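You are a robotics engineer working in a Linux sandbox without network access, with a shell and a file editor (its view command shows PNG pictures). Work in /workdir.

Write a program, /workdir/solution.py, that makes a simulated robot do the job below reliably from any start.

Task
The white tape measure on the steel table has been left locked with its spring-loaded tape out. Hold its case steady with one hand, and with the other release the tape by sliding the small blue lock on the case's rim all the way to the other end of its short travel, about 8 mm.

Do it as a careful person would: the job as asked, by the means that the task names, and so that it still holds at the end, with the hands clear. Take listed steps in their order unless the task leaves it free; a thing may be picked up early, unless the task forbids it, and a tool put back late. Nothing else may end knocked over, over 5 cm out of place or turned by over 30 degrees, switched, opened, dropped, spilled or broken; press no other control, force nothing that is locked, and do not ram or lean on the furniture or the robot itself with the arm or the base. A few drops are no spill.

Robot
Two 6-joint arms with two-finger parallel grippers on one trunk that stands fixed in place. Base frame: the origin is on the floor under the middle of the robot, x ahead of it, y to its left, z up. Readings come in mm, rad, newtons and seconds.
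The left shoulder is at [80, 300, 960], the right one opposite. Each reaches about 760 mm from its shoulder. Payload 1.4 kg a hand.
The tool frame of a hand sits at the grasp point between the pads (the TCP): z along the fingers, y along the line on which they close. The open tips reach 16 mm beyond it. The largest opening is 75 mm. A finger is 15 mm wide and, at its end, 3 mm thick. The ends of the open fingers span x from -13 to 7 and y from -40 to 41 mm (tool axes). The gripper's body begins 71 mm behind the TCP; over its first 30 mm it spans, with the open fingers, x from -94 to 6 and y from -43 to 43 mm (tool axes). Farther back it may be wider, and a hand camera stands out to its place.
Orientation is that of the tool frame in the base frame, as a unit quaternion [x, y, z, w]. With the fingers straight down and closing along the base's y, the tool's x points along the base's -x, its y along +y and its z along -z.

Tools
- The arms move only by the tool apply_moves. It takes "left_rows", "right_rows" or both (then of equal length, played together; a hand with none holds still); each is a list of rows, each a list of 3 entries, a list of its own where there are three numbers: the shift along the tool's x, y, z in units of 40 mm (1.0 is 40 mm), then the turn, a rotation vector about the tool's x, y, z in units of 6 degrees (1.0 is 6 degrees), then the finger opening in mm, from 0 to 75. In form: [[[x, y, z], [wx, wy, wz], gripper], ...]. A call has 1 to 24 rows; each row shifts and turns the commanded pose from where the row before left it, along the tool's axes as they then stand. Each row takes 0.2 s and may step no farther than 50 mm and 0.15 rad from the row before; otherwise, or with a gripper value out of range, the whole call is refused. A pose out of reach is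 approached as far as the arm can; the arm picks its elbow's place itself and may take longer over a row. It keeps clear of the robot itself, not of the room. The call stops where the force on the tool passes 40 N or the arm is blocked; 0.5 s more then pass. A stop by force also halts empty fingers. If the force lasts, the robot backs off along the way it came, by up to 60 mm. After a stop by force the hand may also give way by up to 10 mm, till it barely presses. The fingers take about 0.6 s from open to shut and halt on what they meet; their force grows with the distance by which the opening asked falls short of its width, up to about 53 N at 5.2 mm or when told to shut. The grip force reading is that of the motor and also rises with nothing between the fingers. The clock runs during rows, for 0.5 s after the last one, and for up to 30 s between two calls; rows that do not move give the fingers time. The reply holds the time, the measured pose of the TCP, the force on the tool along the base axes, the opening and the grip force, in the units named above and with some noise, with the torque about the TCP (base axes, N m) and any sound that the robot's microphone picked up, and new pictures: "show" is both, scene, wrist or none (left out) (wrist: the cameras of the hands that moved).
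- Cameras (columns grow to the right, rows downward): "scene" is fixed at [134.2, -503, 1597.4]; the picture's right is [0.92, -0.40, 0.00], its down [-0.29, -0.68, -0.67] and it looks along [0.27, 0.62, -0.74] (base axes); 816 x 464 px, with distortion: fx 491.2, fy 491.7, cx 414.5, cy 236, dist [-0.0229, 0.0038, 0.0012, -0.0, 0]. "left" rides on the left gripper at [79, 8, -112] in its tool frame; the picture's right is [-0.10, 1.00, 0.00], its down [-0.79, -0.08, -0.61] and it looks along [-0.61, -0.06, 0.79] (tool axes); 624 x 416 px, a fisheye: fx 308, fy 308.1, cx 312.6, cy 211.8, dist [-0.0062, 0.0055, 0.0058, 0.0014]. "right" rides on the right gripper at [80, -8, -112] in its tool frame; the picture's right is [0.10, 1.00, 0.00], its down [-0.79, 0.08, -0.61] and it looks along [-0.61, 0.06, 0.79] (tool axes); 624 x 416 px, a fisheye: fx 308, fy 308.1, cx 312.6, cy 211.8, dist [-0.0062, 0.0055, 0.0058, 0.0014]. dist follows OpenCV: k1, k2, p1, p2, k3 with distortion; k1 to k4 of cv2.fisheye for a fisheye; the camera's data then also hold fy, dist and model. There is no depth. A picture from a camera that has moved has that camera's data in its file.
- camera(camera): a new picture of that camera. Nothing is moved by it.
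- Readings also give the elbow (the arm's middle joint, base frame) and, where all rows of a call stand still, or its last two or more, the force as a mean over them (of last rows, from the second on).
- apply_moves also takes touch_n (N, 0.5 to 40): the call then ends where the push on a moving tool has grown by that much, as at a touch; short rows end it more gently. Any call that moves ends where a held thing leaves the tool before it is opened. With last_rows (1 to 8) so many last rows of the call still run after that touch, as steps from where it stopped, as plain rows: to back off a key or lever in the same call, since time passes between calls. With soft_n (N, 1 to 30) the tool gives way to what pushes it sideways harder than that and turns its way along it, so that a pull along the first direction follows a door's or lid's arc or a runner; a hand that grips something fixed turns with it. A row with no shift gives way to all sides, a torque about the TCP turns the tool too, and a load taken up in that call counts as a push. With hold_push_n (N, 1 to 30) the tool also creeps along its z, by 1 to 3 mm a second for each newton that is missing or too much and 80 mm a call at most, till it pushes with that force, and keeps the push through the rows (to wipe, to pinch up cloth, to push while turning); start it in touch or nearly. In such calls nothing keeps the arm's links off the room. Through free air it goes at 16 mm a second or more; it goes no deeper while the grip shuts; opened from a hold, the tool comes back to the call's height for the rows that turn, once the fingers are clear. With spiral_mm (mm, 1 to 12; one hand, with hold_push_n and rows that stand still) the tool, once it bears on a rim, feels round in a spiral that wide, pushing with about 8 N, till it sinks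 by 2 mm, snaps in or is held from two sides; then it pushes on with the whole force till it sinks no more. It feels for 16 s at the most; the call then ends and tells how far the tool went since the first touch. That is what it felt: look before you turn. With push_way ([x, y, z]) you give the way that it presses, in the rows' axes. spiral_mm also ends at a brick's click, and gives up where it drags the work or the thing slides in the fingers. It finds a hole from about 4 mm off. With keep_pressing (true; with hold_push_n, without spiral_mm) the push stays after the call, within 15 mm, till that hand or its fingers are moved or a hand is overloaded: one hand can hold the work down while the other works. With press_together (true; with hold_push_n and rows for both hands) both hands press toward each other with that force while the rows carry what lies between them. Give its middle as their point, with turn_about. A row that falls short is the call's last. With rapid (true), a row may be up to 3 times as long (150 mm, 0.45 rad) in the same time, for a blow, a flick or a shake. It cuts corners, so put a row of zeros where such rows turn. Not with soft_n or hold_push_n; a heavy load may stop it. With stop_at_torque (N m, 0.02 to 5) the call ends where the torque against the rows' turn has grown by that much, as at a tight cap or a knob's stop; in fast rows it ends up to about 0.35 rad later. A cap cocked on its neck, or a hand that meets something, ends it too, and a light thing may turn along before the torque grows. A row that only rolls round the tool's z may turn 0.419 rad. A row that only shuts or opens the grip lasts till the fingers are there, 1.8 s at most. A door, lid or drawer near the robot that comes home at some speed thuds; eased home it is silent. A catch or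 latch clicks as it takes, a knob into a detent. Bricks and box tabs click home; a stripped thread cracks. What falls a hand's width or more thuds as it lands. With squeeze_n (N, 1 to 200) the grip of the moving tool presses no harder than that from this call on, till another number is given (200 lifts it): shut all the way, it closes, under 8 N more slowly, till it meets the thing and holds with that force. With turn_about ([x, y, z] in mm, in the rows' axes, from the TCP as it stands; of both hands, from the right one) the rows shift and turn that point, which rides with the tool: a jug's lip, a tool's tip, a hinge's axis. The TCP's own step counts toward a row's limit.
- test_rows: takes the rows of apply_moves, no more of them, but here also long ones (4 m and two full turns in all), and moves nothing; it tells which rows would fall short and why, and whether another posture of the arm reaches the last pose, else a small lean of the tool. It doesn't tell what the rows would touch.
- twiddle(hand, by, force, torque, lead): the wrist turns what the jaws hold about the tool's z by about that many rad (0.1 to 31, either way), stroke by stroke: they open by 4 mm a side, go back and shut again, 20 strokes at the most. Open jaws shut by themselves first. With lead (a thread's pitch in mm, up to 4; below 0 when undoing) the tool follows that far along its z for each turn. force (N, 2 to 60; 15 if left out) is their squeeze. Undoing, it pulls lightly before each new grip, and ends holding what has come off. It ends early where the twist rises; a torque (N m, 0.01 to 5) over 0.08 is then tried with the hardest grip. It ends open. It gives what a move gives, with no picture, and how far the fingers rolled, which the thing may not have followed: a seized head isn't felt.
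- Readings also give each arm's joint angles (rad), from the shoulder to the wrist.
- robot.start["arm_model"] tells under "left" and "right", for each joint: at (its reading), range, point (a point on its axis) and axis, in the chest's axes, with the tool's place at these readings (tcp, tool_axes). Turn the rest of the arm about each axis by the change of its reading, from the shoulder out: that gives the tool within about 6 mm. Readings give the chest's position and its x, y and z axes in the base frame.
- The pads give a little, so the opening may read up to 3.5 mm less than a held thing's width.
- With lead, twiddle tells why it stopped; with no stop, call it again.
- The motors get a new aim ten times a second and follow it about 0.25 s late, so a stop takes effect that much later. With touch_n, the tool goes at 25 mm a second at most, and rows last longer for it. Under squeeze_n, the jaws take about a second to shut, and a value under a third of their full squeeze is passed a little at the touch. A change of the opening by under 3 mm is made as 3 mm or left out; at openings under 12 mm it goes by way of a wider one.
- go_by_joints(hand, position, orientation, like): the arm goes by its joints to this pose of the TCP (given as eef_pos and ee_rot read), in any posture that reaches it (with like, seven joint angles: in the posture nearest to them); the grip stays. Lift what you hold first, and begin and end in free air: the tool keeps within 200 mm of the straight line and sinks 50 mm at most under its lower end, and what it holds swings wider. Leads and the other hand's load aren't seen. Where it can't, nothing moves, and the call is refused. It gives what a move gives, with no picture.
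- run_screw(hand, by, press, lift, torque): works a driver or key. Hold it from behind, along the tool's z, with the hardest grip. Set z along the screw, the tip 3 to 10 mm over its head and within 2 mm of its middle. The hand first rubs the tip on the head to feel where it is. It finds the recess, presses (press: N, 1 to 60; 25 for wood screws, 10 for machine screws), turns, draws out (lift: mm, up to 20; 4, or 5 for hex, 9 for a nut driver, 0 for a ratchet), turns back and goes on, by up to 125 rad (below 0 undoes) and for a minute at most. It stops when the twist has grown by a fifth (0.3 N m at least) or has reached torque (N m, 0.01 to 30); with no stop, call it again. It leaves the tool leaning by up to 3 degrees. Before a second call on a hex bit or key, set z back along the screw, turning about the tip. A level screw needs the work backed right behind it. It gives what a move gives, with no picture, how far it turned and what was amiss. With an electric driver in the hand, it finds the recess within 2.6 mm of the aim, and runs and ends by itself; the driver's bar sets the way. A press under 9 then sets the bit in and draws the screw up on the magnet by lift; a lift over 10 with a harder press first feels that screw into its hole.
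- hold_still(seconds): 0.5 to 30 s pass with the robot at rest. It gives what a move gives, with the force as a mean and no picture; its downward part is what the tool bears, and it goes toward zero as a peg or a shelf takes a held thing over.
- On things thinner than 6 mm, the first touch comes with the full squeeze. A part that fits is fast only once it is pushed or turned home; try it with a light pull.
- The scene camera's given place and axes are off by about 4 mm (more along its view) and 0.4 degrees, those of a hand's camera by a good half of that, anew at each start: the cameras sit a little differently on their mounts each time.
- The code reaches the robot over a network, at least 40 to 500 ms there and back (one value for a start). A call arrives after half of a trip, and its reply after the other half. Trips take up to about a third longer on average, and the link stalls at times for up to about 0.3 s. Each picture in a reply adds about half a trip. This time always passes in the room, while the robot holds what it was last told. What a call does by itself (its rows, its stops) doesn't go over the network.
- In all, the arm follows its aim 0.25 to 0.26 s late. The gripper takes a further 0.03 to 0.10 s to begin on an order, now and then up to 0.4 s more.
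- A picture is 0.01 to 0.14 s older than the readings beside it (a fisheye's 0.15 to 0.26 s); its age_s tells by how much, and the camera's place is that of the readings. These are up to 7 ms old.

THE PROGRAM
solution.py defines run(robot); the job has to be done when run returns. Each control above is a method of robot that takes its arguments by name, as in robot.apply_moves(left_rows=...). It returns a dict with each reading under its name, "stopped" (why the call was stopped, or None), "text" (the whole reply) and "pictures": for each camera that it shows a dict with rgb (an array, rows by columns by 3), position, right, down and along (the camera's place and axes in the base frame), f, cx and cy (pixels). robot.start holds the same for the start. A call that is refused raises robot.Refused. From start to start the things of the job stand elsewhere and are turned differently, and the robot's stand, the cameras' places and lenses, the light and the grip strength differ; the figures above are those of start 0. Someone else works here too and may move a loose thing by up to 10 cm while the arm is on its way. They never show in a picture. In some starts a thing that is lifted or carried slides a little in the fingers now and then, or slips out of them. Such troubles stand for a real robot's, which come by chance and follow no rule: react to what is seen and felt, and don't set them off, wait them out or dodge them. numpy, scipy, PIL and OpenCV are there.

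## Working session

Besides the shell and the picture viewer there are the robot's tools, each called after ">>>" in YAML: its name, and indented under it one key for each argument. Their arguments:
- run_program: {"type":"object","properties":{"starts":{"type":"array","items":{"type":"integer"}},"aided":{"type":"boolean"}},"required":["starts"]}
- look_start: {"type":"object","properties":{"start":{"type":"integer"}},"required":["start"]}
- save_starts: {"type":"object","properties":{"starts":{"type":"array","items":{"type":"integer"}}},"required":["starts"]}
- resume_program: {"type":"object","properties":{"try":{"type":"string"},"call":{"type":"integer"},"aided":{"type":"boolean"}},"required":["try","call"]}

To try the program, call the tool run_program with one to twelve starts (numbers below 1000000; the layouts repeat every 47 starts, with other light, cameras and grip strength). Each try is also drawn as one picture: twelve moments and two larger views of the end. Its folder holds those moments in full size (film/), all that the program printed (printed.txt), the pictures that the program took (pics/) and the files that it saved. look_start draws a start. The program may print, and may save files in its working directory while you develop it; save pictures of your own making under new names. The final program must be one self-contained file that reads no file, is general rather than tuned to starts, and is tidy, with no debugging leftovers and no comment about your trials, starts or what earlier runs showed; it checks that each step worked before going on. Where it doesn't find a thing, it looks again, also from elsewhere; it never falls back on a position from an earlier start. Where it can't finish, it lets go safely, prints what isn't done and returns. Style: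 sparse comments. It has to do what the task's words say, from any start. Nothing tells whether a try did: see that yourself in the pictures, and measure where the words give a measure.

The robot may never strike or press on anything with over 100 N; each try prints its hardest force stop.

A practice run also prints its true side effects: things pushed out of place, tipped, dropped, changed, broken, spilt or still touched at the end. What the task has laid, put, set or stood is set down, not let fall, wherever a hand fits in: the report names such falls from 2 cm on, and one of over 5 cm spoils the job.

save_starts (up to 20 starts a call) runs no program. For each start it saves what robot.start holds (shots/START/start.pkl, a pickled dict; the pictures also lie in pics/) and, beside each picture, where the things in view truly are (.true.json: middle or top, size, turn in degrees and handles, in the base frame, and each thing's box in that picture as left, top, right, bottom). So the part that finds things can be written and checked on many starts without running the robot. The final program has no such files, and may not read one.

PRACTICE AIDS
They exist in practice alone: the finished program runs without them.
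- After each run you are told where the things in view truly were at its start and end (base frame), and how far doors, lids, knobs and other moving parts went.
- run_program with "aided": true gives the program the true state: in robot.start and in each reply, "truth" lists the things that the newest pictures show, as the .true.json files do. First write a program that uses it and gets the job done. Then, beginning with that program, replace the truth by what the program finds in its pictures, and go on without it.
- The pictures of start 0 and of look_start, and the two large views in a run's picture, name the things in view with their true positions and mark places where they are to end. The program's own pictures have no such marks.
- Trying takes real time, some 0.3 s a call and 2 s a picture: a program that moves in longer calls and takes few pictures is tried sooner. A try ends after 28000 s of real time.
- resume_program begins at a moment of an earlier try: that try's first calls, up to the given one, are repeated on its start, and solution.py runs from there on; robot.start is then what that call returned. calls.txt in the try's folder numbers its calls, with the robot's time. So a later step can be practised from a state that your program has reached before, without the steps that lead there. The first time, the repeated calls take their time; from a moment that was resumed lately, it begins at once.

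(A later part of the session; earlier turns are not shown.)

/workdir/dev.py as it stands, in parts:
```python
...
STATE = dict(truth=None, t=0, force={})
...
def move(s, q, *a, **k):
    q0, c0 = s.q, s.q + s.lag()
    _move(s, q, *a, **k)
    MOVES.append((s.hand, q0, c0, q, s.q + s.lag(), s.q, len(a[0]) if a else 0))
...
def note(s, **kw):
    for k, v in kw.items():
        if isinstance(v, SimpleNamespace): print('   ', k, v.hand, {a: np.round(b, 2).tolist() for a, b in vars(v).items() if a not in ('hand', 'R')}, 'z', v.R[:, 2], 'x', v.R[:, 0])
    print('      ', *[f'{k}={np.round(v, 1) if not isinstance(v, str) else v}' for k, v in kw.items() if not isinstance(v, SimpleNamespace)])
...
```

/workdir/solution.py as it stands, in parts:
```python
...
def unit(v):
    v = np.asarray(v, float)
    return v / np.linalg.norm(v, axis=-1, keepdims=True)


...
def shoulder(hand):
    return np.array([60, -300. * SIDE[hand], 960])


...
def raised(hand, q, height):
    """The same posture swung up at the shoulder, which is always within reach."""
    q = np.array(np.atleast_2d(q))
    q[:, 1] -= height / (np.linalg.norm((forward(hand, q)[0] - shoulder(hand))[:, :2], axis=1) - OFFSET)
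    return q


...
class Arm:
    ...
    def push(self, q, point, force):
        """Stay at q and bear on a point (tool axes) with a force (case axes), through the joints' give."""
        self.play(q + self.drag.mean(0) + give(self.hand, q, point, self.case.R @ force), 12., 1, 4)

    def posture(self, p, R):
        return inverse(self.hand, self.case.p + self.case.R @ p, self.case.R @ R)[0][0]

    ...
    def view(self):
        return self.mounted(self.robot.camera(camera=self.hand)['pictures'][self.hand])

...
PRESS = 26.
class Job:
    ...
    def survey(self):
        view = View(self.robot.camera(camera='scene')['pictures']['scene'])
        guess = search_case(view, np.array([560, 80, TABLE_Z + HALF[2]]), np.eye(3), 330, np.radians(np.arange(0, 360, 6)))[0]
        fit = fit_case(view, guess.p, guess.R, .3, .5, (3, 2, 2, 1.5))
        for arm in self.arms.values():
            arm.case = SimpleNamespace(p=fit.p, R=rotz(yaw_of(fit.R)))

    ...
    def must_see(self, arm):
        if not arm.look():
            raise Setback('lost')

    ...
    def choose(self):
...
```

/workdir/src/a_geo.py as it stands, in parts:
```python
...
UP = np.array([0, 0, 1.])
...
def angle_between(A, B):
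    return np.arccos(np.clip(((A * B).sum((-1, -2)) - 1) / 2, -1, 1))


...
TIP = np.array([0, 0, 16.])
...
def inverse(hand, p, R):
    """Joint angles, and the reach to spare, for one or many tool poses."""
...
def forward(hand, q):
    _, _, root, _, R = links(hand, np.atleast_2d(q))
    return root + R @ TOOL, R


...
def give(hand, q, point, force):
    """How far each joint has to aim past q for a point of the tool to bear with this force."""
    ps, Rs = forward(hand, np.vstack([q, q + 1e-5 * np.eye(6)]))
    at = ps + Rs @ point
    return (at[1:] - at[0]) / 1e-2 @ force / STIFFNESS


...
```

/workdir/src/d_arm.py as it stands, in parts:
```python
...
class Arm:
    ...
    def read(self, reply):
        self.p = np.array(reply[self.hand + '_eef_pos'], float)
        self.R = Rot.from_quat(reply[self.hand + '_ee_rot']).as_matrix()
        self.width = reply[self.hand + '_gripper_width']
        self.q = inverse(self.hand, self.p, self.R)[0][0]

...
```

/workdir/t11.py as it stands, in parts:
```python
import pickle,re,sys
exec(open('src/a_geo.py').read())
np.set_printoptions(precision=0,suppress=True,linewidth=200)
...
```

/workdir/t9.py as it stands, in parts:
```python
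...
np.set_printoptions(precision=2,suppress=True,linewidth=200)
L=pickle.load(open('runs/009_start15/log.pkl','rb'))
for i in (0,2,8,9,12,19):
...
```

>>> run_program:
  starts: [2,5,0]
  aided: true

```text
start 2: the program ran to its end; ended at 33 s after 44 calls; force stops 0; side effects: none; picture: runs/013_start2/film.png
truly, at the start (base frame, mm): second tape measure middle [556.0, 23.0, 885.0], turned -63.0 degrees; second tape lock slider middle [600.0, 29.0, 885.0], slid to 8.0 (shut 0.0, open 8.0); second tape hook middle [576.0, -93.0, 885.0], slid to 90.5 (shut 0.0, open 275.0); second fourth tape length middle [548.0, -33.0, 885.0], slid to 35.5 (shut 0.0, open 220.0)
truly, at the end (base frame, mm): second tape measure middle [556.0, 23.0, 885.0], turned -63.0 degrees; second tape lock slider middle [600.0, 30.0, 885.0], slid to 8.0 (shut 0.0, open 8.0); second fourth tape length middle [548.0, -33.0, 885.0], slid to 35.3 (shut 0.0, open 220.0); second tape hook middle [576.0, -93.0, 885.0], slid to 90.3 (shut 0.0, open 275.0)
truly, parts that move: second tape lock slider slides from 0 (shut) to 8 (open) mm: 8 at the start, 8 to 8 on the way, 8 at the end; second tape hook slides from 0 (shut) to 275 (open) mm: 90.5 at the start, 90.3 to 90.5 on the way, 90.3 at the end; second fourth tape length slides from 0 (shut) to 220 (open) mm: 35.5 at the start, 35.3 to 35.5 on the way, 35.3 at the end
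0 11s r choose ok 147 53 case [554.3  20.4 877.4] -62.2 tilt [3.1 0.3] tip [ -9.4 -11.3  98. ] F [ -1. -11.  -2.] [556.0, 23.0] -63.0 lock 8.0
1 14s r choose ok 144 58 case [555.8  18.5 878.2] -62.4 tilt [3.1 0.4] tip [-8.8 -0.  93.3] F [-1. -6. -3.] [556.0, 23.0] -63.0 lock 8.0
    hold right {'room': 25.79, 'cost': 1.68, 'p': [-0.86, -9.91, 34.22], 'q': [0.4, 0.9, 1.0, 0.69, 1.16, 1.1], 'point': [0.0, 0.0, 20.0], 'opening': 0.0} z [-0.34  0.55 -0.76] x [-0.86 -0.5   0.02]
    slide left {'cost': 1.82, 'p': [27.24, 44.68, 15.83], 'q': [0.33, 0.99, 0.91, 0.53, 1.12, 0.68], 'way': [0.56, -0.04, 0.83], 'lean': 0.16, 'opening': 0.0, 'point': [38.8, 46.26, 4.88]} z [ 0.72  0.1  -0.68] x [-0.15 -0.94 -0.3 ]
      
2 16s r hold ok 150 58 case [557.6  18.4 878.9] -62.4 tilt [3.3 0.2] tip [-8.  -2.4 50.9] F [0. 0. 2.] [556.0, 23.0] -63.0 lock 8.0
3 17s r hold ok 106 42 case [558.8  18.1 879.6] -62.4 tilt [3.2 0.4] tip [-8.  -3.5 32.6] F [-1. -5. -1.] [556.0, 23.0] -63.0 lock 8.0
4 19s r hold ok 107 43 case [558.8  18.8 879.8] -62.2 tilt [3.4 0.1] tip [-6.5  0.1 29.2] F [-1. -7. -1.] [556.0, 23.0] -63.0 lock 8.0
5 21s r hold ok 93 31 case [558.5  18.  879.3] -62.5 tilt [3.3 0.5] tip [-6.4 -2.3 21. ] F [-1. -3.  3.] [556.0, 23.0] -63.0 lock 8.0
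       press=3 lag=[-0.2  1.8  3.2  0.6  1.2 -0.4]
6 24s r hold ok 96 30 case [557.3  17.9 877.1] -62.5 tilt [3.5 0.8] tip [-6.4 -2.4 20.9] F [ 2.  3. 11.] [556.0, 23.0] -63.0 lock 8.0
       press=10 lag=[-0.1  6.7  5.7  9.3  7.4 -2.1]
  stopped: stopped in row 4 (right hand): the arm was blocked (hand on something outside); the commanded pose is now the measured one
  > stopped in row 4 (right hand): the arm was blocked (hand on something outside); the commanded pose is now the measured one
the right arm was held up: stopped in row 4 (right hand): the arm was blocked (hand on something outside); the commanded pose is now the measured one
7 30s l let_go ok 108 24 case [552.1  20.  875.8] -63.1 tilt [ 1.5 -1.2] tip [-318.6   -1.4  124.8] F [ 1.  2. -0.] [556.0, 23.0] -63.0 lock 8.0
8 33s r let_go ok 150 58 case [557.   19.5 880.3] -62.0 tilt [3.  0.2] tip [-3.8 -4.3 54.1] F [-1. -8. -3.] [556.0, 23.0] -63.0 lock 8.0
mount left [([-0.7, 3.5, 0.9], 0.75), ([-0.8, 3.5, 0.9], 0.94), ([-0.8, 3.6, 0.9], 0.96)]
mount right [([2.5, -1.3, 0.2], 0.93), ([2.5, -1.3, 0.2], 0.74), ([2.4, -1.3, 0.2], 0.94), ([2.5, -1.3, 0.2], 0.94)]

start 5: the program ran to its end; ended at 38 s after 47 calls; force stops 0; side effects: none; picture: runs/013_start5/film.png
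truly, at the start (base frame, mm): second tape measure middle [621.0, 244.0, 885.0], turned -149.0 degrees; second tape lock slider middle [631.0, 201.0, 885.0], slid to 8.0 (shut 0.0, open 8.0); second tape hook middle [507.0, 215.0, 885.0], slid to 90.5 (shut 0.0, open 275.0); second fourth tape length middle [564.0, 248.0, 885.0], slid to 35.5 (shut 0.0, open 220.0)
truly, at the end (base frame, mm): second tape measure middle [621.0, 244.0, 885.0], turned -149.0 degrees; second tape lock slider middle [631.0, 201.0, 885.0], slid to 8.0 (shut 0.0, open 8.0); second first tape length middle [595.0, 266.0, 885.0], slid to -0.0 (shut 0.0, open 55.0); second fourth tape length middle [565.0, 248.0, 885.0], slid to 35.3 (shut 0.0, open 220.0); second tape hook middle [507.0, 216.0, 885.0], slid to 90.3 (shut 0.0, open 275.0)
truly, parts that move: second tape lock slider slides from 0 (shut) to 8 (open) mm: 8 at the start, 8 to 8 on the way, 8 at the end; second tape hook slides from 0 (shut) to 275 (open) mm: 90.5 at the start, 90.3 to 90.5 on the way, 90.3 at the end; second fourth tape length slides from 0 (shut) to 220 (open) mm: 35.5 at the start, 35.3 to 35.5 on the way, 35.3 at the end; second first tape length slides from 0 (shut) to 55 (open) mm: -0 at the start, -0 to -0 on the way, -0 at the end
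0, 244.0] -149.0 lock 8.0
1 15s l choose ok 135 47 case [628.7 243.5 898.2] -148.5 tilt [-4.1 -0.1] tip [-8.6 -2.4 88.4] F [-6.  3.  0.] [621.0, 244.0] -149.0 lock 8.0
    hold left {'room': 28.03, 'cost': 1.03, 'p': [-2.95, -13.93, 36.11], 'q': [-0.03, 0.78, 1.04, 0.73, 1.03, -0.73], 'point': [-4.0, -8.0, 20.0], 'opening': 40.0} z [-0.12  0.66 -0.74] x [ 0.13 -0.73 -0.67]
    slide right {'cost': 1.77, 'p': [42.13, 42.79, 7.15], 'q': [0.73, 1.23, 0.77, 0.06, 1.85, 1.66], 'way': [1.0, -0.04, 0.0], 'lean': 0.04, 'opening': 0.0, 'point': [27.95, 44.76, 0.01]} z [-0.89  0.12 -0.45] x [-0.11 -0.99 -0.05]
      
2 17s l hold ok 157 48 case [625.9 242.  895.7] -148.7 tilt [-3.8 -0.3] tip [-9.3 -1.7 52.9] F [ 5. -3. -1.] [621.0, 244.0] -149.0 lock 8.0
3 19s l hold ok 150 41 case [625.1 242.1 895.4] -148.8 tilt [-4.  -0.4] tip [-7.7 -2.9 38.5] F [-1.  1.  2.] [621.0, 244.0] -149.0 lock 8.0
4 21s l hold ok 139 35 case [624.3 242.4 895.3] -148.6 tilt [-3.8 -0.4] tip [-7.3 -3.  31.5] F [-0.  0.  1.] [621.0, 244.0] -149.0 lock 8.0
5 23s l hold ok 113 12 case [623.9 243.1 894.3] -148.6 tilt [-3.9 -0.5] tip [-4.2 -4.8 24.9] F [ 2. -1.  3.] [621.0, 244.0] -149.0 lock 8.0
       press=3 lag=[0.1 1.8 1.3 1.7 1.6 0.4]
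6 26s l hold ok 128 32 case [623.8 245.1 891.5] -148.3 tilt [-3.6 -0.7] tip [-4.1 -5.  24.8] F [-4.  2. 11.] [621.0, 244.0] -149.0 lock 8.0
       press=10 lag=[0.1 6.5 3.6 8.8 5.1 0.2]
7 29s l hold ok 121 22 case [621.7 246.1 887.4] -148.3 tilt [-2.7 -0.9] tip [-4.1 -5.  24.8] F [-2.  1. 18.] [621.0, 244.0] -149.0 lock 8.0
       press=18 lag=[-0.1 11.6  7.2 15.2 10.   0.4]
  stopped: stopped in row 3 (left hand): the arm was blocked (hand on something outside); the commanded pose is now the measured one
  > stopped in row 3 (left hand): the arm was blocked (hand on something outside); the commanded pose is now the measured one
the left arm was held up: stopped in row 3 (left hand): the arm was blocked (hand on something outside); the commanded pose is now the measured one
8 34s r let_go FAIL 99 4 case [635.2 234.8 901.2] -148.6 tilt [ 0.1 -0.2] tip [474.6 353.6 124.4] F [-5.  2.  3.] [621.0, 244.0] -149.0 lock 8.0
9 38s l let_go ok 161 45 case [627.2 243.8 897.4] -148.7 tilt [-3.9 -0.3] tip [ -2.8 -10.5  62.1] F [-3.  1. -0.] [621.0, 244.0] -149.0 lock 8.0
mount left [([-0.4, 1.0, 6.0], 0.9), ([-0.5, 1.0, 6.2], 0.96), ([-0.5, 1.0, 6.4], 1.0), ([-0.5, 1.0, 6.4], 0.99)]
mount right [([-0.6, 0.9, 1.7], 0.97), ([-0.2, 1.1, 1.4], 0.75), ([-0.4, 1.0, 1.4], 0.79)]

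start 0: the program ran to its end; ended at 120 s after 109 calls; force stops 0; side effects: none; picture: runs/013_start0/film.png
truly, at the start (base frame, mm): second tape measure middle [493.0, 166.0, 885.0], turned 120.0 degrees; second tape lock slider middle [450.0, 157.0, 885.0], slid to 8.0 (shut 0.0, open 8.0); second tape hook middle [467.0, 281.0, 885.0], slid to 90.5 (shut 0.0, open 275.0); second fourth tape length middle [498.0, 222.0, 885.0], slid to 35.5 (shut 0.0, open 220.0)
truly, at the end (base frame, mm): second tape measure middle [493.0, 166.0, 885.0], turned 120.0 degrees; second tape lock slider middle [454.0, 150.0, 885.0], slid to 0.0 (shut 0.0, open 8.0); second tape hook middle [512.0, 202.0, 885.0], slid to -0.0 (shut 0.0, open 275.0)
truly, parts that move: second tape lock slider slides from 0 (shut) to 8 (open) mm: 8 at the start, -0 to 8 on the way, 0 at the end; second tape hook slides from 0 (shut) to 275 (open) mm: 90.5 at the start, -0 to 90.5 on the way, -0 at the end; second fourth tape length slides from 0 (shut) to 220 (open) mm: 35.5 at the start, -0 to 35.5 on the way, -0 at the end
  4.  1.] [493.0, 166.0] 120.0 lock 8.0
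14 71s r slide ok 124 50 case [490.1 172.8 901.3] 119.8 tilt [-1.9 -1.8] tip [39.9 42.1  6.9] F [-1.  3.  1.] [493.0, 166.0] 120.0 lock 8.0
15 74s r slide ok 127 47 case [489.9 172.9 900.9] 120.1 tilt [-2.  -1.7] tip [34.7 40.7  5. ] F [-1.  4.  0.] [493.0, 166.0] 120.0 lock 8.0
16 76s r slide ok 127 48 case [490.6 172.  901.3] 119.8 tilt [-2.  -1.7] tip [34.5 40.7  4.9] F [1. 0. 1.] [493.0, 166.0] 120.0 lock 8.0
       force=1 gone=-1.0 off=[ 0.9 -0.1  0.3]
17 79s r slide ok 130 47 case [490.9 171.4 901.1] 119.8 tilt [-1.9 -1.5] tip [34.6 40.5  4.9] F [ 4. -1.  1.] [493.0, 166.0] 120.0 lock 7.9
       force=2 gone=-1.1 off=[ 1.  -0.3  0.3]
18 82s r slide ok 121 50 case [491.  171.  900.8] 119.8 tilt [-1.9 -1.6] tip [34.5 40.5  4.9] F [ 3. -1.  2.] [493.0, 166.0] 120.0 lock 7.9
       force=3 gone=-1.0 off=[ 1.  -0.3  0.2]
19 84s r slide ok 131 47 case [491.4 170.4 900.9] 119.8 tilt [-1.9 -1.4] tip [34.4 40.5  4.9] F [ 4. -0.  2.] [493.0, 166.0] 120.0 lock 7.8
       force=4 gone=-0.9 off=[ 0.8 -0.3  0.2]
20 87s r slide ok 133 49 case [491.7 169.8 900.4] 119.6 tilt [-1.9 -1.5] tip [32.8 40.4  4.8] F [6. 1. 1.] [493.0, 166.0] 120.0 lock 6.2
       force=5 gone=0.7 off=[-0.7 -0.4  0.2]
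21 90s r slide ok 150 51 case [492.  169.6 900.1] 119.8 tilt [-2.  -1.4] tip [26.5 40.   4.5] F [4. 2. 2.] [493.0, 166.0] 120.0 lock -0.0
       force=6 gone=6.7 off=[-6.6 -0.7 -0. ]
22 92s r slide ok 141 48 case [492.6 168.5 900.1] 119.8 tilt [-2.  -1.3] tip [26.6 39.8  4.4] F [ 9. -0.  2.] [493.0, 166.0] 120.0 lock -0.0
       force=7 gone=6.8 off=[-6.6 -0.8 -0.3]
23 97s r slide ok 148 51 case [490.4 172.3 901.3] 120.1 tilt [-2.1 -1.7] tip [26.7 39.5  4.1] F [ 1.  0. -0.] [493.0, 166.0] 120.0 lock -0.0
24 100s r slide ok 140 47 case [487.8 175.  902. ] 120.5 tilt [-2.1 -1.7] tip [25.8 45.5 -0.4] F [-1. -1. -2.] [493.0, 166.0] 120.0 lock 0.0
25 103s r slide ok 118 50 case [489.  175.2 902.8] 120.7 tilt [-2.  -1.7] tip [31.8 41.6 35.2] F [-1. -1. -1.] [493.0, 166.0] 120.0 lock 0.0
26 108s r let_go ok 94 53 case [491.1 175.4 903.4] 120.3 tilt [-2.3 -1.8] tip [32.4 40.4 84.7] F [-1.  2. -2.] [493.0, 166.0] 120.0 lock 0.0
27 119s l let_go ok 126 47 case [497.3 163.6 892.2] 118.1 tilt [-5.1  1.2] tip [-9.3 -8.8 67.7] F [-1. -4.  0.] [493.0, 166.0] 120.0 lock 0.0
mount left [([-0.4, 1.9, -1.5], 0.76), ([-0.4, 1.9, -1.6], 0.88), ([-0.5, 1.8, -1.4], 0.9), ([-0.4, 1.9, -1.4], 0.94)]
mount right [([1.9, 1.2, 2.1], 0.93), ([2.0, 1.2, 2.2], 0.88)]
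```

```bash
cd /workdir && grep -E "press=|hold left|hold right" runs/013_start0/printed.txt | cut -c1-200; tail -16 runs/013_start2/calls.txt; tail -16 runs/013_start5/calls.txt;  python3 - <<'E'
exec(open('src/a_geo.py').read())
np.set_printoptions(precision=2,suppress=True,linewidth=200)
import pickle
def rep(tag,h,q,lag,scales=(1,)):
    for s in scales:
        p,R=forward(h,np.array([q,q+s*np.array(lag)])); print(tag,s,'pos %.0f'%np.linalg.norm(p[1]-p[0]),p[1]-p[0],'ang %.3f'%angle_between(R[0],R[1]),'cmd z %.0f'%p[1][2],s*np.array(lag))
rep('s2 10N','right',np.array([0.4, 0.9, 1.0, 0.69, 1.16, 1.1]),np.array([-0.1,6.7,5.7,9.3,7.4,-2.1])/100,(1,1.4,1.8))
rep('s5 18N','left',np.array([-0.03, 0.78, 1.04, 0.73, 1.03, -0.73]),np.array([-0.1,11.6,7.2,15.2,10,0.4])/100,(1,1.22,1.44))
L=pickle.load(open('runs/009_start15/log.pkl','rb')); rep('s15 24N','right',inverse('right',L[8][4],L[8][5])[0][0],[0.006, 0.138, 0.083, 0.089, 0.268, 0.003])
L=pickle.load(open('runs/013_start0/log.pkl','rb')); q=inverse('left',L[8]['p'],L[8]['R'])[0][0]; rep('s0 26N','left',q,give('left',q,TIP,-26*UP))
E
```

```text
    hold left {'room': 24.99, 'cost': 0.71, 'p': [-1.85, -9.8, 36.86], 'q': [0.03, 0.79, 1.09, 1.27, 1.05, 1.37], 'point': [-4.0, -8.0, 20.0], 'opening': 40.0} z [-0.38  0.32 -0.87] x [-0.66  0.56  0.
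       press=3 lag=[-0.2  0.4  2.6 -1.6  2.3  0.2]
       press=10 lag=[-0.2  4.6  2.9 -2.3 10.5 -0.3]
       press=18 lag=[ 0.1  8.5  5.1 -4.6 20.8 -0.6]
       press=26.0 lag=[-0.1 12.9  7.  -7.1 30.2 -0.5]
29 23.6 s apply_moves
30 23.7 s camera
31 24.0 s test_rows
32 25.3 s apply_moves
33 25.4 s test_rows
34 27.4 s apply_moves
35 27.4 s test_rows
36 28.5 s apply_moves
37 28.6 s test_rows
38 30.0 s apply_moves
39 30.1 s camera
40 30.6 s test_rows
41 31.6 s apply_moves
42 31.7 s test_rows
43 33.1 s apply_moves
44 33.2 s camera
32 27.6 s apply_moves
33 27.8 s test_rows
34 29.1 s apply_moves
35 29.2 s camera
36 29.6 s test_rows
37 31.4 s apply_moves
38 31.6 s test_rows
39 32.7 s apply_moves
40 32.9 s test_rows
41 34.3 s apply_moves
42 34.5 s camera
43 35.1 s test_rows
44 36.2 s apply_moves
45 36.4 s test_rows
46 37.9 s apply_moves
47 38.1 s camera
s2 10N 1 pos 78 [-28.33 -24.28 -67.98] ang 0.223 cmd z 844 [-0.    0.07  0.06  0.09  0.07 -0.02]
s2 10N 1.4 pos 108 [-42.43 -35.31 -92.42] ang 0.312 cmd z 819 [-0.    0.09  0.08  0.13  0.1  -0.03]
s2 10N 1.8 pos 137 [ -57.89  -46.98 -115.08] ang 0.402 cmd z 797 [-0.    0.12  0.1   0.17  0.13 -0.04]
s5 18N 1 pos 115 [-59.7   14.64 -96.86] ang 0.356 cmd z 838 [-0.    0.12  0.07  0.15  0.1   0.  ]
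s5 18N 1.22 pos 138 [ -75.61   17.82 -114.64] ang 0.434 cmd z 820 [-0.    0.14  0.09  0.19  0.12  0.  ]
s5 18N 1.44 pos 162 [ -92.26   20.99 -131.03] ang 0.513 cmd z 804 [-0.    0.17  0.1   0.22  0.14  0.01]
s15 24N 1 pos 125 [ -50.06  -43.83 -105.62] ang 0.410 cmd z 814 [0.01 0.14 0.08 0.09 0.27 0.  ]
s0 26N 1 pos 120 [ -30.49   47.35 -106.26] ang 0.377 cmd z 811 [ 0.    0.14  0.08 -0.03  0.33 -0.01]
```

```bash
cd /workdir && cat > x2.py <<'E'

def xrun(self):
    for arm in self.arms.values():
        arm.move(arm.home); arm.view()
    self.survey()
    pose, slide = self.choose(); self.note(hold=pose)
    global PRESS
    arm = self.arms[pose.hand]; arm.opening = float(pose.opening)
    for height in (30, 14, 5):
        arm.move(raised(arm.hand, arm.posture(pose.p, pose.R), height)[0], still=2); self.must_see(arm)
    point = pose.R.T @ (pose.point - pose.p)
    for f in (3, 12):
        arm.push(arm.posture(pose.p, pose.R), point, -f * UP); self.must_see(arm)
    d = arm.case.R.T @ unit((arm.case.p - shoulder(arm.hand)) * [1, 1, 0]); d = np.cross(UP, d)
    p0 = arm.case.p
    for h in (2, 3, 4, 5, 6, 7, 8, 9, 10):
        arm.push(arm.q, point, -12 * UP + h * d); self.must_see(arm); self.note(h=h, moved=arm.case.p - p0)
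        if np.linalg.norm(arm.case.p - p0) > 12: break
    arm.push(arm.q, point, -12 * UP); arm.push(arm.q, point, 0 * UP)
    arm.move(raised(arm.hand, arm.q, 40)[0]); self.must_see(arm)
    toward = arm.case.R.T @ np.array([1., 1, 0]) * 75
    side = toward
    arm.move(raised(arm.hand, inverse(arm.hand, *(lambda p, R: (p - 0, R))(arm.p, arm.R))[0][0], 1)[0])
    R = arm.R; p = arm.p + [-40, 90, 0]
    arm.move(inverse(arm.hand, p, R)[0][0])
    arm.move(inverse(arm.hand, p - [0, 0, 76], R)[0][0], step=12)
    for f in (3, 3, 8): arm.push(arm.q, point, -f * UP); print(arm.p)
    p0 = arm.p
    for h in (2, 3, 4, 5, 6, 7, 8, 9, 10, 11, 12):
        arm.push(arm.q, point, -8 * UP + h * d); self.note(h=h, moved=arm.p - p0, F=STATE['force'][arm.hand])
        if np.linalg.norm(arm.p - p0) > 20: break
Job.run = xrun
E
cat src/[a-e]_*.py dev.py x2.py > solution.py
```

```text
(no output)
```

>>> run_program:
  starts: [2,25]
  aided: true

```text
start 2: the program ran to its end; ended at 54 s after 80 calls; force stops 0; side effects: second tape measure is still touched; picture: runs/014_start2/film.png
truly, at the start (base frame, mm): second tape measure middle [556.0, 23.0, 885.0], turned -63.0 degrees; second tape lock slider middle [600.0, 29.0, 885.0], slid to 8.0 (shut 0.0, open 8.0); second tape hook middle [576.0, -93.0, 885.0], slid to 90.5 (shut 0.0, open 275.0); second fourth tape length middle [548.0, -33.0, 885.0], slid to 35.5 (shut 0.0, open 220.0)
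truly, at the end (base frame, mm): second tape measure middle [543.0, 43.0, 885.0], turned -62.0 degrees; second tape lock slider middle [587.0, 50.0, 885.0], slid to 8.0 (shut 0.0, open 8.0); second fourth tape length middle [536.0, -13.0, 885.0], slid to 35.2 (shut 0.0, open 220.0); second tape hook middle [565.0, -72.0, 885.0], slid to 90.2 (shut 0.0, open 275.0)
truly, parts that move: second tape lock slider slides from 0 (shut) to 8 (open) mm: 8 at the start, 8 to 8 on the way, 8 at the end; second tape hook slides from 0 (shut) to 275 (open) mm: 90.5 at the start, 90.2 to 90.5 on the way, 90.2 at the end; second fourth tape length slides from 0 (shut) to 220 (open) mm: 35.5 at the start, 35.2 to 35.5 on the way, 35.2 at the end
F [-0. -6. -2.] [556.0, 23.0] -63.0 lock 8.0
1 13s r choose ok 136 56 case [556.1  18.6 878.2] -62.4 tilt [3.  0.3] tip [-9.2 -1.3 92.3] F [-1. -6. -3.] [556.0, 23.0] -63.0 lock 8.0
    hold right {'room': 25.82, 'cost': 1.68, 'p': [-0.81, -9.9, 34.23], 'q': [0.4, 0.9, 1.0, 0.69, 1.16, 1.1], 'point': [0.0, 0.0, 20.0], 'opening': 0.0} z [-0.34  0.55 -0.76] x [-0.86 -0.5   0.02]
      
2 15s r xrun ok 143 59 case [558.1  18.1 878.8] -62.5 tilt [3.3 0.4] tip [-8.8 -3.9 48.7] F [-0. -2.  1.] [556.0, 23.0] -63.0 lock 8.0
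3 17s r xrun ok 122 58 case [559.   18.2 879.5] -62.3 tilt [3.2 0.2] tip [-7.5 -1.1 34.2] F [-0. -4. -1.] [556.0, 23.0] -63.0 lock 8.0
4 18s r xrun ok 109 43 case [559.   18.4 879.8] -62.5 tilt [3.3 0.4] tip [-6.2  0.6 28.8] F [-1. -6. -1.] [556.0, 23.0] -63.0 lock 8.0
5 20s r xrun ok 96 32 case [558.2  19.2 878.6] -62.3 tilt [3.5 0.4] tip [-5.4 -2.4 21.2] F [-2. -9.  1.] [556.0, 23.0] -63.0 lock 8.0
6 24s r xrun ok 95 31 case [556.1  18.2 875.7] -62.2 tilt [3.7 1.1] tip [-5.3 -2.4 21. ] F [-0. -4. 11.] [556.0, 23.0] -63.0 lock 8.0
7 26s r xrun ok 94 29 case [554.4  18.9 875.9] -62.1 tilt [3.8 1. ] tip [-5.4 -2.5 21. ] F [ 3.  1. 13.] [556.0, 23.0] -63.0 lock 8.0
       h=2 moved=[-1.7  0.7  0.2]
8 27s r xrun ok 91 30 case [553.9  19.2 875.9] -62.1 tilt [3.9 1. ] tip [-5.3 -2.5 21. ] F [ 3. -0. 12.] [556.0, 23.0] -63.0 lock 8.0
       h=3 moved=[-2.2  1.   0.2]
9 29s r xrun ok 95 31 case [553.8  19.6 875.8] -62.0 tilt [3.8 0.8] tip [-5.4 -2.5 21.1] F [ 5. -1. 13.] [556.0, 23.0] -63.0 lock 8.0
       h=4 moved=[-2.3  1.5  0. ]
10 30s r xrun ok 96 27 case [549.8  24.8 876.3] -61.6 tilt [3.8 1.1] tip [-5.3 -2.5 21.1] F [ 4.  4. 13.] [552.0, 28.0] -63.0 lock 8.0
       h=5 moved=[-6.3  6.6  0.6]
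11 32s r xrun ok 104 30 case [541.1  35.  876. ] -59.9 tilt [3.8 1.2] tip [-5.4 -2.4 21.1] F [ 2. -4. 11.] [543.0, 39.0] -61.0 lock 8.0
       h=6 moved=[-15.   16.9   0.3]
12 39s r xrun ok 151 59 case [545.7  34.4 879.8] -60.4 tilt [3.  0.1] tip [-5.4 -2.6 51.7] F [ 0.  1. -2.] [543.0, 39.0] -61.0 lock 8.0
[505.4 122.4 889. ]
[505.2 122.4 888.7]
[504.4 120.9 886. ]
       h=2 moved=[-2.7  2.1 -0.6] F=[ 1.2 -0.8  8.3]
       h=3 moved=[-5.5  3.3 -1.3] F=[ 1.8 -2.3  9.2]
       h=4 moved=[-15.7   9.1  -4.2] F=[ 3.  -0.5  8.7]
       h=5 moved=[-25.8  14.5  -6.2] F=[ 2.6 -1.2  8.1]
mount left [([-0.7, 3.5, 0.9], 0.75), ([-0.8, 3.6, 1.0], 1.0)]
mount right [([2.5, -1.3, 0.2], 0.93), ([2.5, -1.3, 0.2], 0.75), ([2.5, -1.3, 0.3], 0.97), ([2.5, -1.3, 0.3], 0.97)]

start 25: the program crashed; ended at 25 s after 31 calls; force stops 0; side effects: none; picture: runs/014_start25/film.png
truly, at the start (base frame, mm): second tape measure middle [527.0, 143.0, 885.0], turned 38.0 degrees; second fourth tape length middle [584.0, 146.0, 885.0], slid to 35.5 (shut 0.0, open 220.0); second tape hook middle [637.0, 186.0, 885.0], slid to 90.5 (shut 0.0, open 275.0)
truly, at the end (base frame, mm): second tape measure middle [527.0, 143.0, 885.0], turned 38.0 degrees; second tape lock slider middle [512.0, 185.0, 885.0], slid to 8.0 (shut 0.0, open 8.0); second fourth tape length middle [584.0, 147.0, 885.0], slid to 35.4 (shut 0.0, open 220.0); second tape hook middle [637.0, 186.0, 885.0], slid to 90.4 (shut 0.0, open 275.0)
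truly, parts that move: second fourth tape length slides from 0 (shut) to 220 (open) mm: 35.5 at the start, 35.4 to 35.5 on the way, 35.4 at the end; second tape hook slides from 0 (shut) to 275 (open) mm: 90.5 at the start, 90.4 to 90.5 on the way, 90.4 at the end; second tape lock slider slides from 0 (shut) to 8 (open) mm: 8 at the start, 8 to 8 on the way, 8 at the end
[-8.  1. -2.] [527.0, 143.0] 38.0 lock 8.0
1 14s r choose ok 144 55 case [529.8 137.5 882.4] 40.4 tilt [0.6 1.4] tip [ 1.8  9.3 88.3] F [7. 0. 2.] [527.0, 143.0] 38.0 lock 8.0
    hold right {'room': 30.84, 'cost': 1.72, 'p': [-9.79, 4.16, 33.71], 'q': [0.65, 0.88, 1.1, 0.4, 1.42, 1.5], 'point': [0.0, 0.0, 20.0], 'opening': 0.0} z [ 0.71  0.12 -0.7 ] x [-0.1   0.99  0.07]
      
2 16s r xrun ok 162 60 case [529.1 138.6 882. ] 40.5 tilt [0.7 1.4] tip [ 2.   3.3 52.2] F [-2.  2.  1.] [527.0, 143.0] 38.0 lock 8.0
3 17s r xrun ok 146 51 case [527.3 141.  882.5] 40.8 tilt [0.9 1.1] tip [ 1.4  3.7 33.7] F [-6.  0. -1.] [527.0, 143.0] 38.0 lock 8.0
4 19s r xrun ok 143 46 case [527.4 141.2 882.6] 40.9 tilt [0.9 1. ] tip [ 2.1  5.4 27.1] F [-7.  1. -1.] [527.0, 143.0] 38.0 lock 8.0
5 20s r xrun ok 137 43 case [527.2 140.8 881.4] 40.7 tilt [1.  1.4] tip [-1.4  4.8 21.1] F [-9. -0.  1.] [527.0, 143.0] 38.0 lock 8.0
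  stopped: stopped in row 4 (right hand): the arm was blocked (hand on something outside); the commanded pose is now the measured one
  > stopped in row 4 (right hand): the arm was blocked (hand on something outside); the commanded pose is now the measured one
mount left [([4.1, 1.5, -4.0], 0.72), ([4.1, 1.5, -3.7], 0.96)]
mount right [([2.3, -1.7, -1.5], 0.88), ([2.3, -1.7, -1.7], 0.89), ([2.3, -1.7, -1.2], 0.93), ([2.2, -1.7, -1.2], 0.86)]
Traceback (most recent call last):
  File "solution.py", line 796, in run
    try: _run(Spy(robot))
         ~~~~^^^^^^^^^^^^
  File "solution.py", line 739, in run
    Job(robot).run()
    ~~~~~~~~~~~~~~^^
  File "solution.py", line 812, in xrun
    arm.push(arm.posture(pose.p, pose.R), point, -f * UP); self.must_see(arm)
    ~~~~~~~~^^^^^^^^^^^^^^^^^^^^^^^^^^^^^^^^^^^^^^^^^^^^^
  File "solution.py", line 573, in push
    self.play(q + self.drag.mean(0) + give(self.hand, q, point, self.case.R @ force), 12., 1, 4)
    ~~~~~~~~~^^^^^^^^^^^^^^^^^^^^^^^^^^^^^^^^^^^^^^^^^^^^^^^^^^^^^^^^^^^^^^^^^^^^^^^^^^^^^^^^^^^
  File "solution.py", line 556, in play
    raise Setback(f"the {self.hand} arm was held up: {reply['stopped'] or 'out of reach'}")
<run_path>.Setback: the right arm was held up: stopped in row 4 (right hand): the arm was blocked (hand on something outside); the commanded pose is now the measured one
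```

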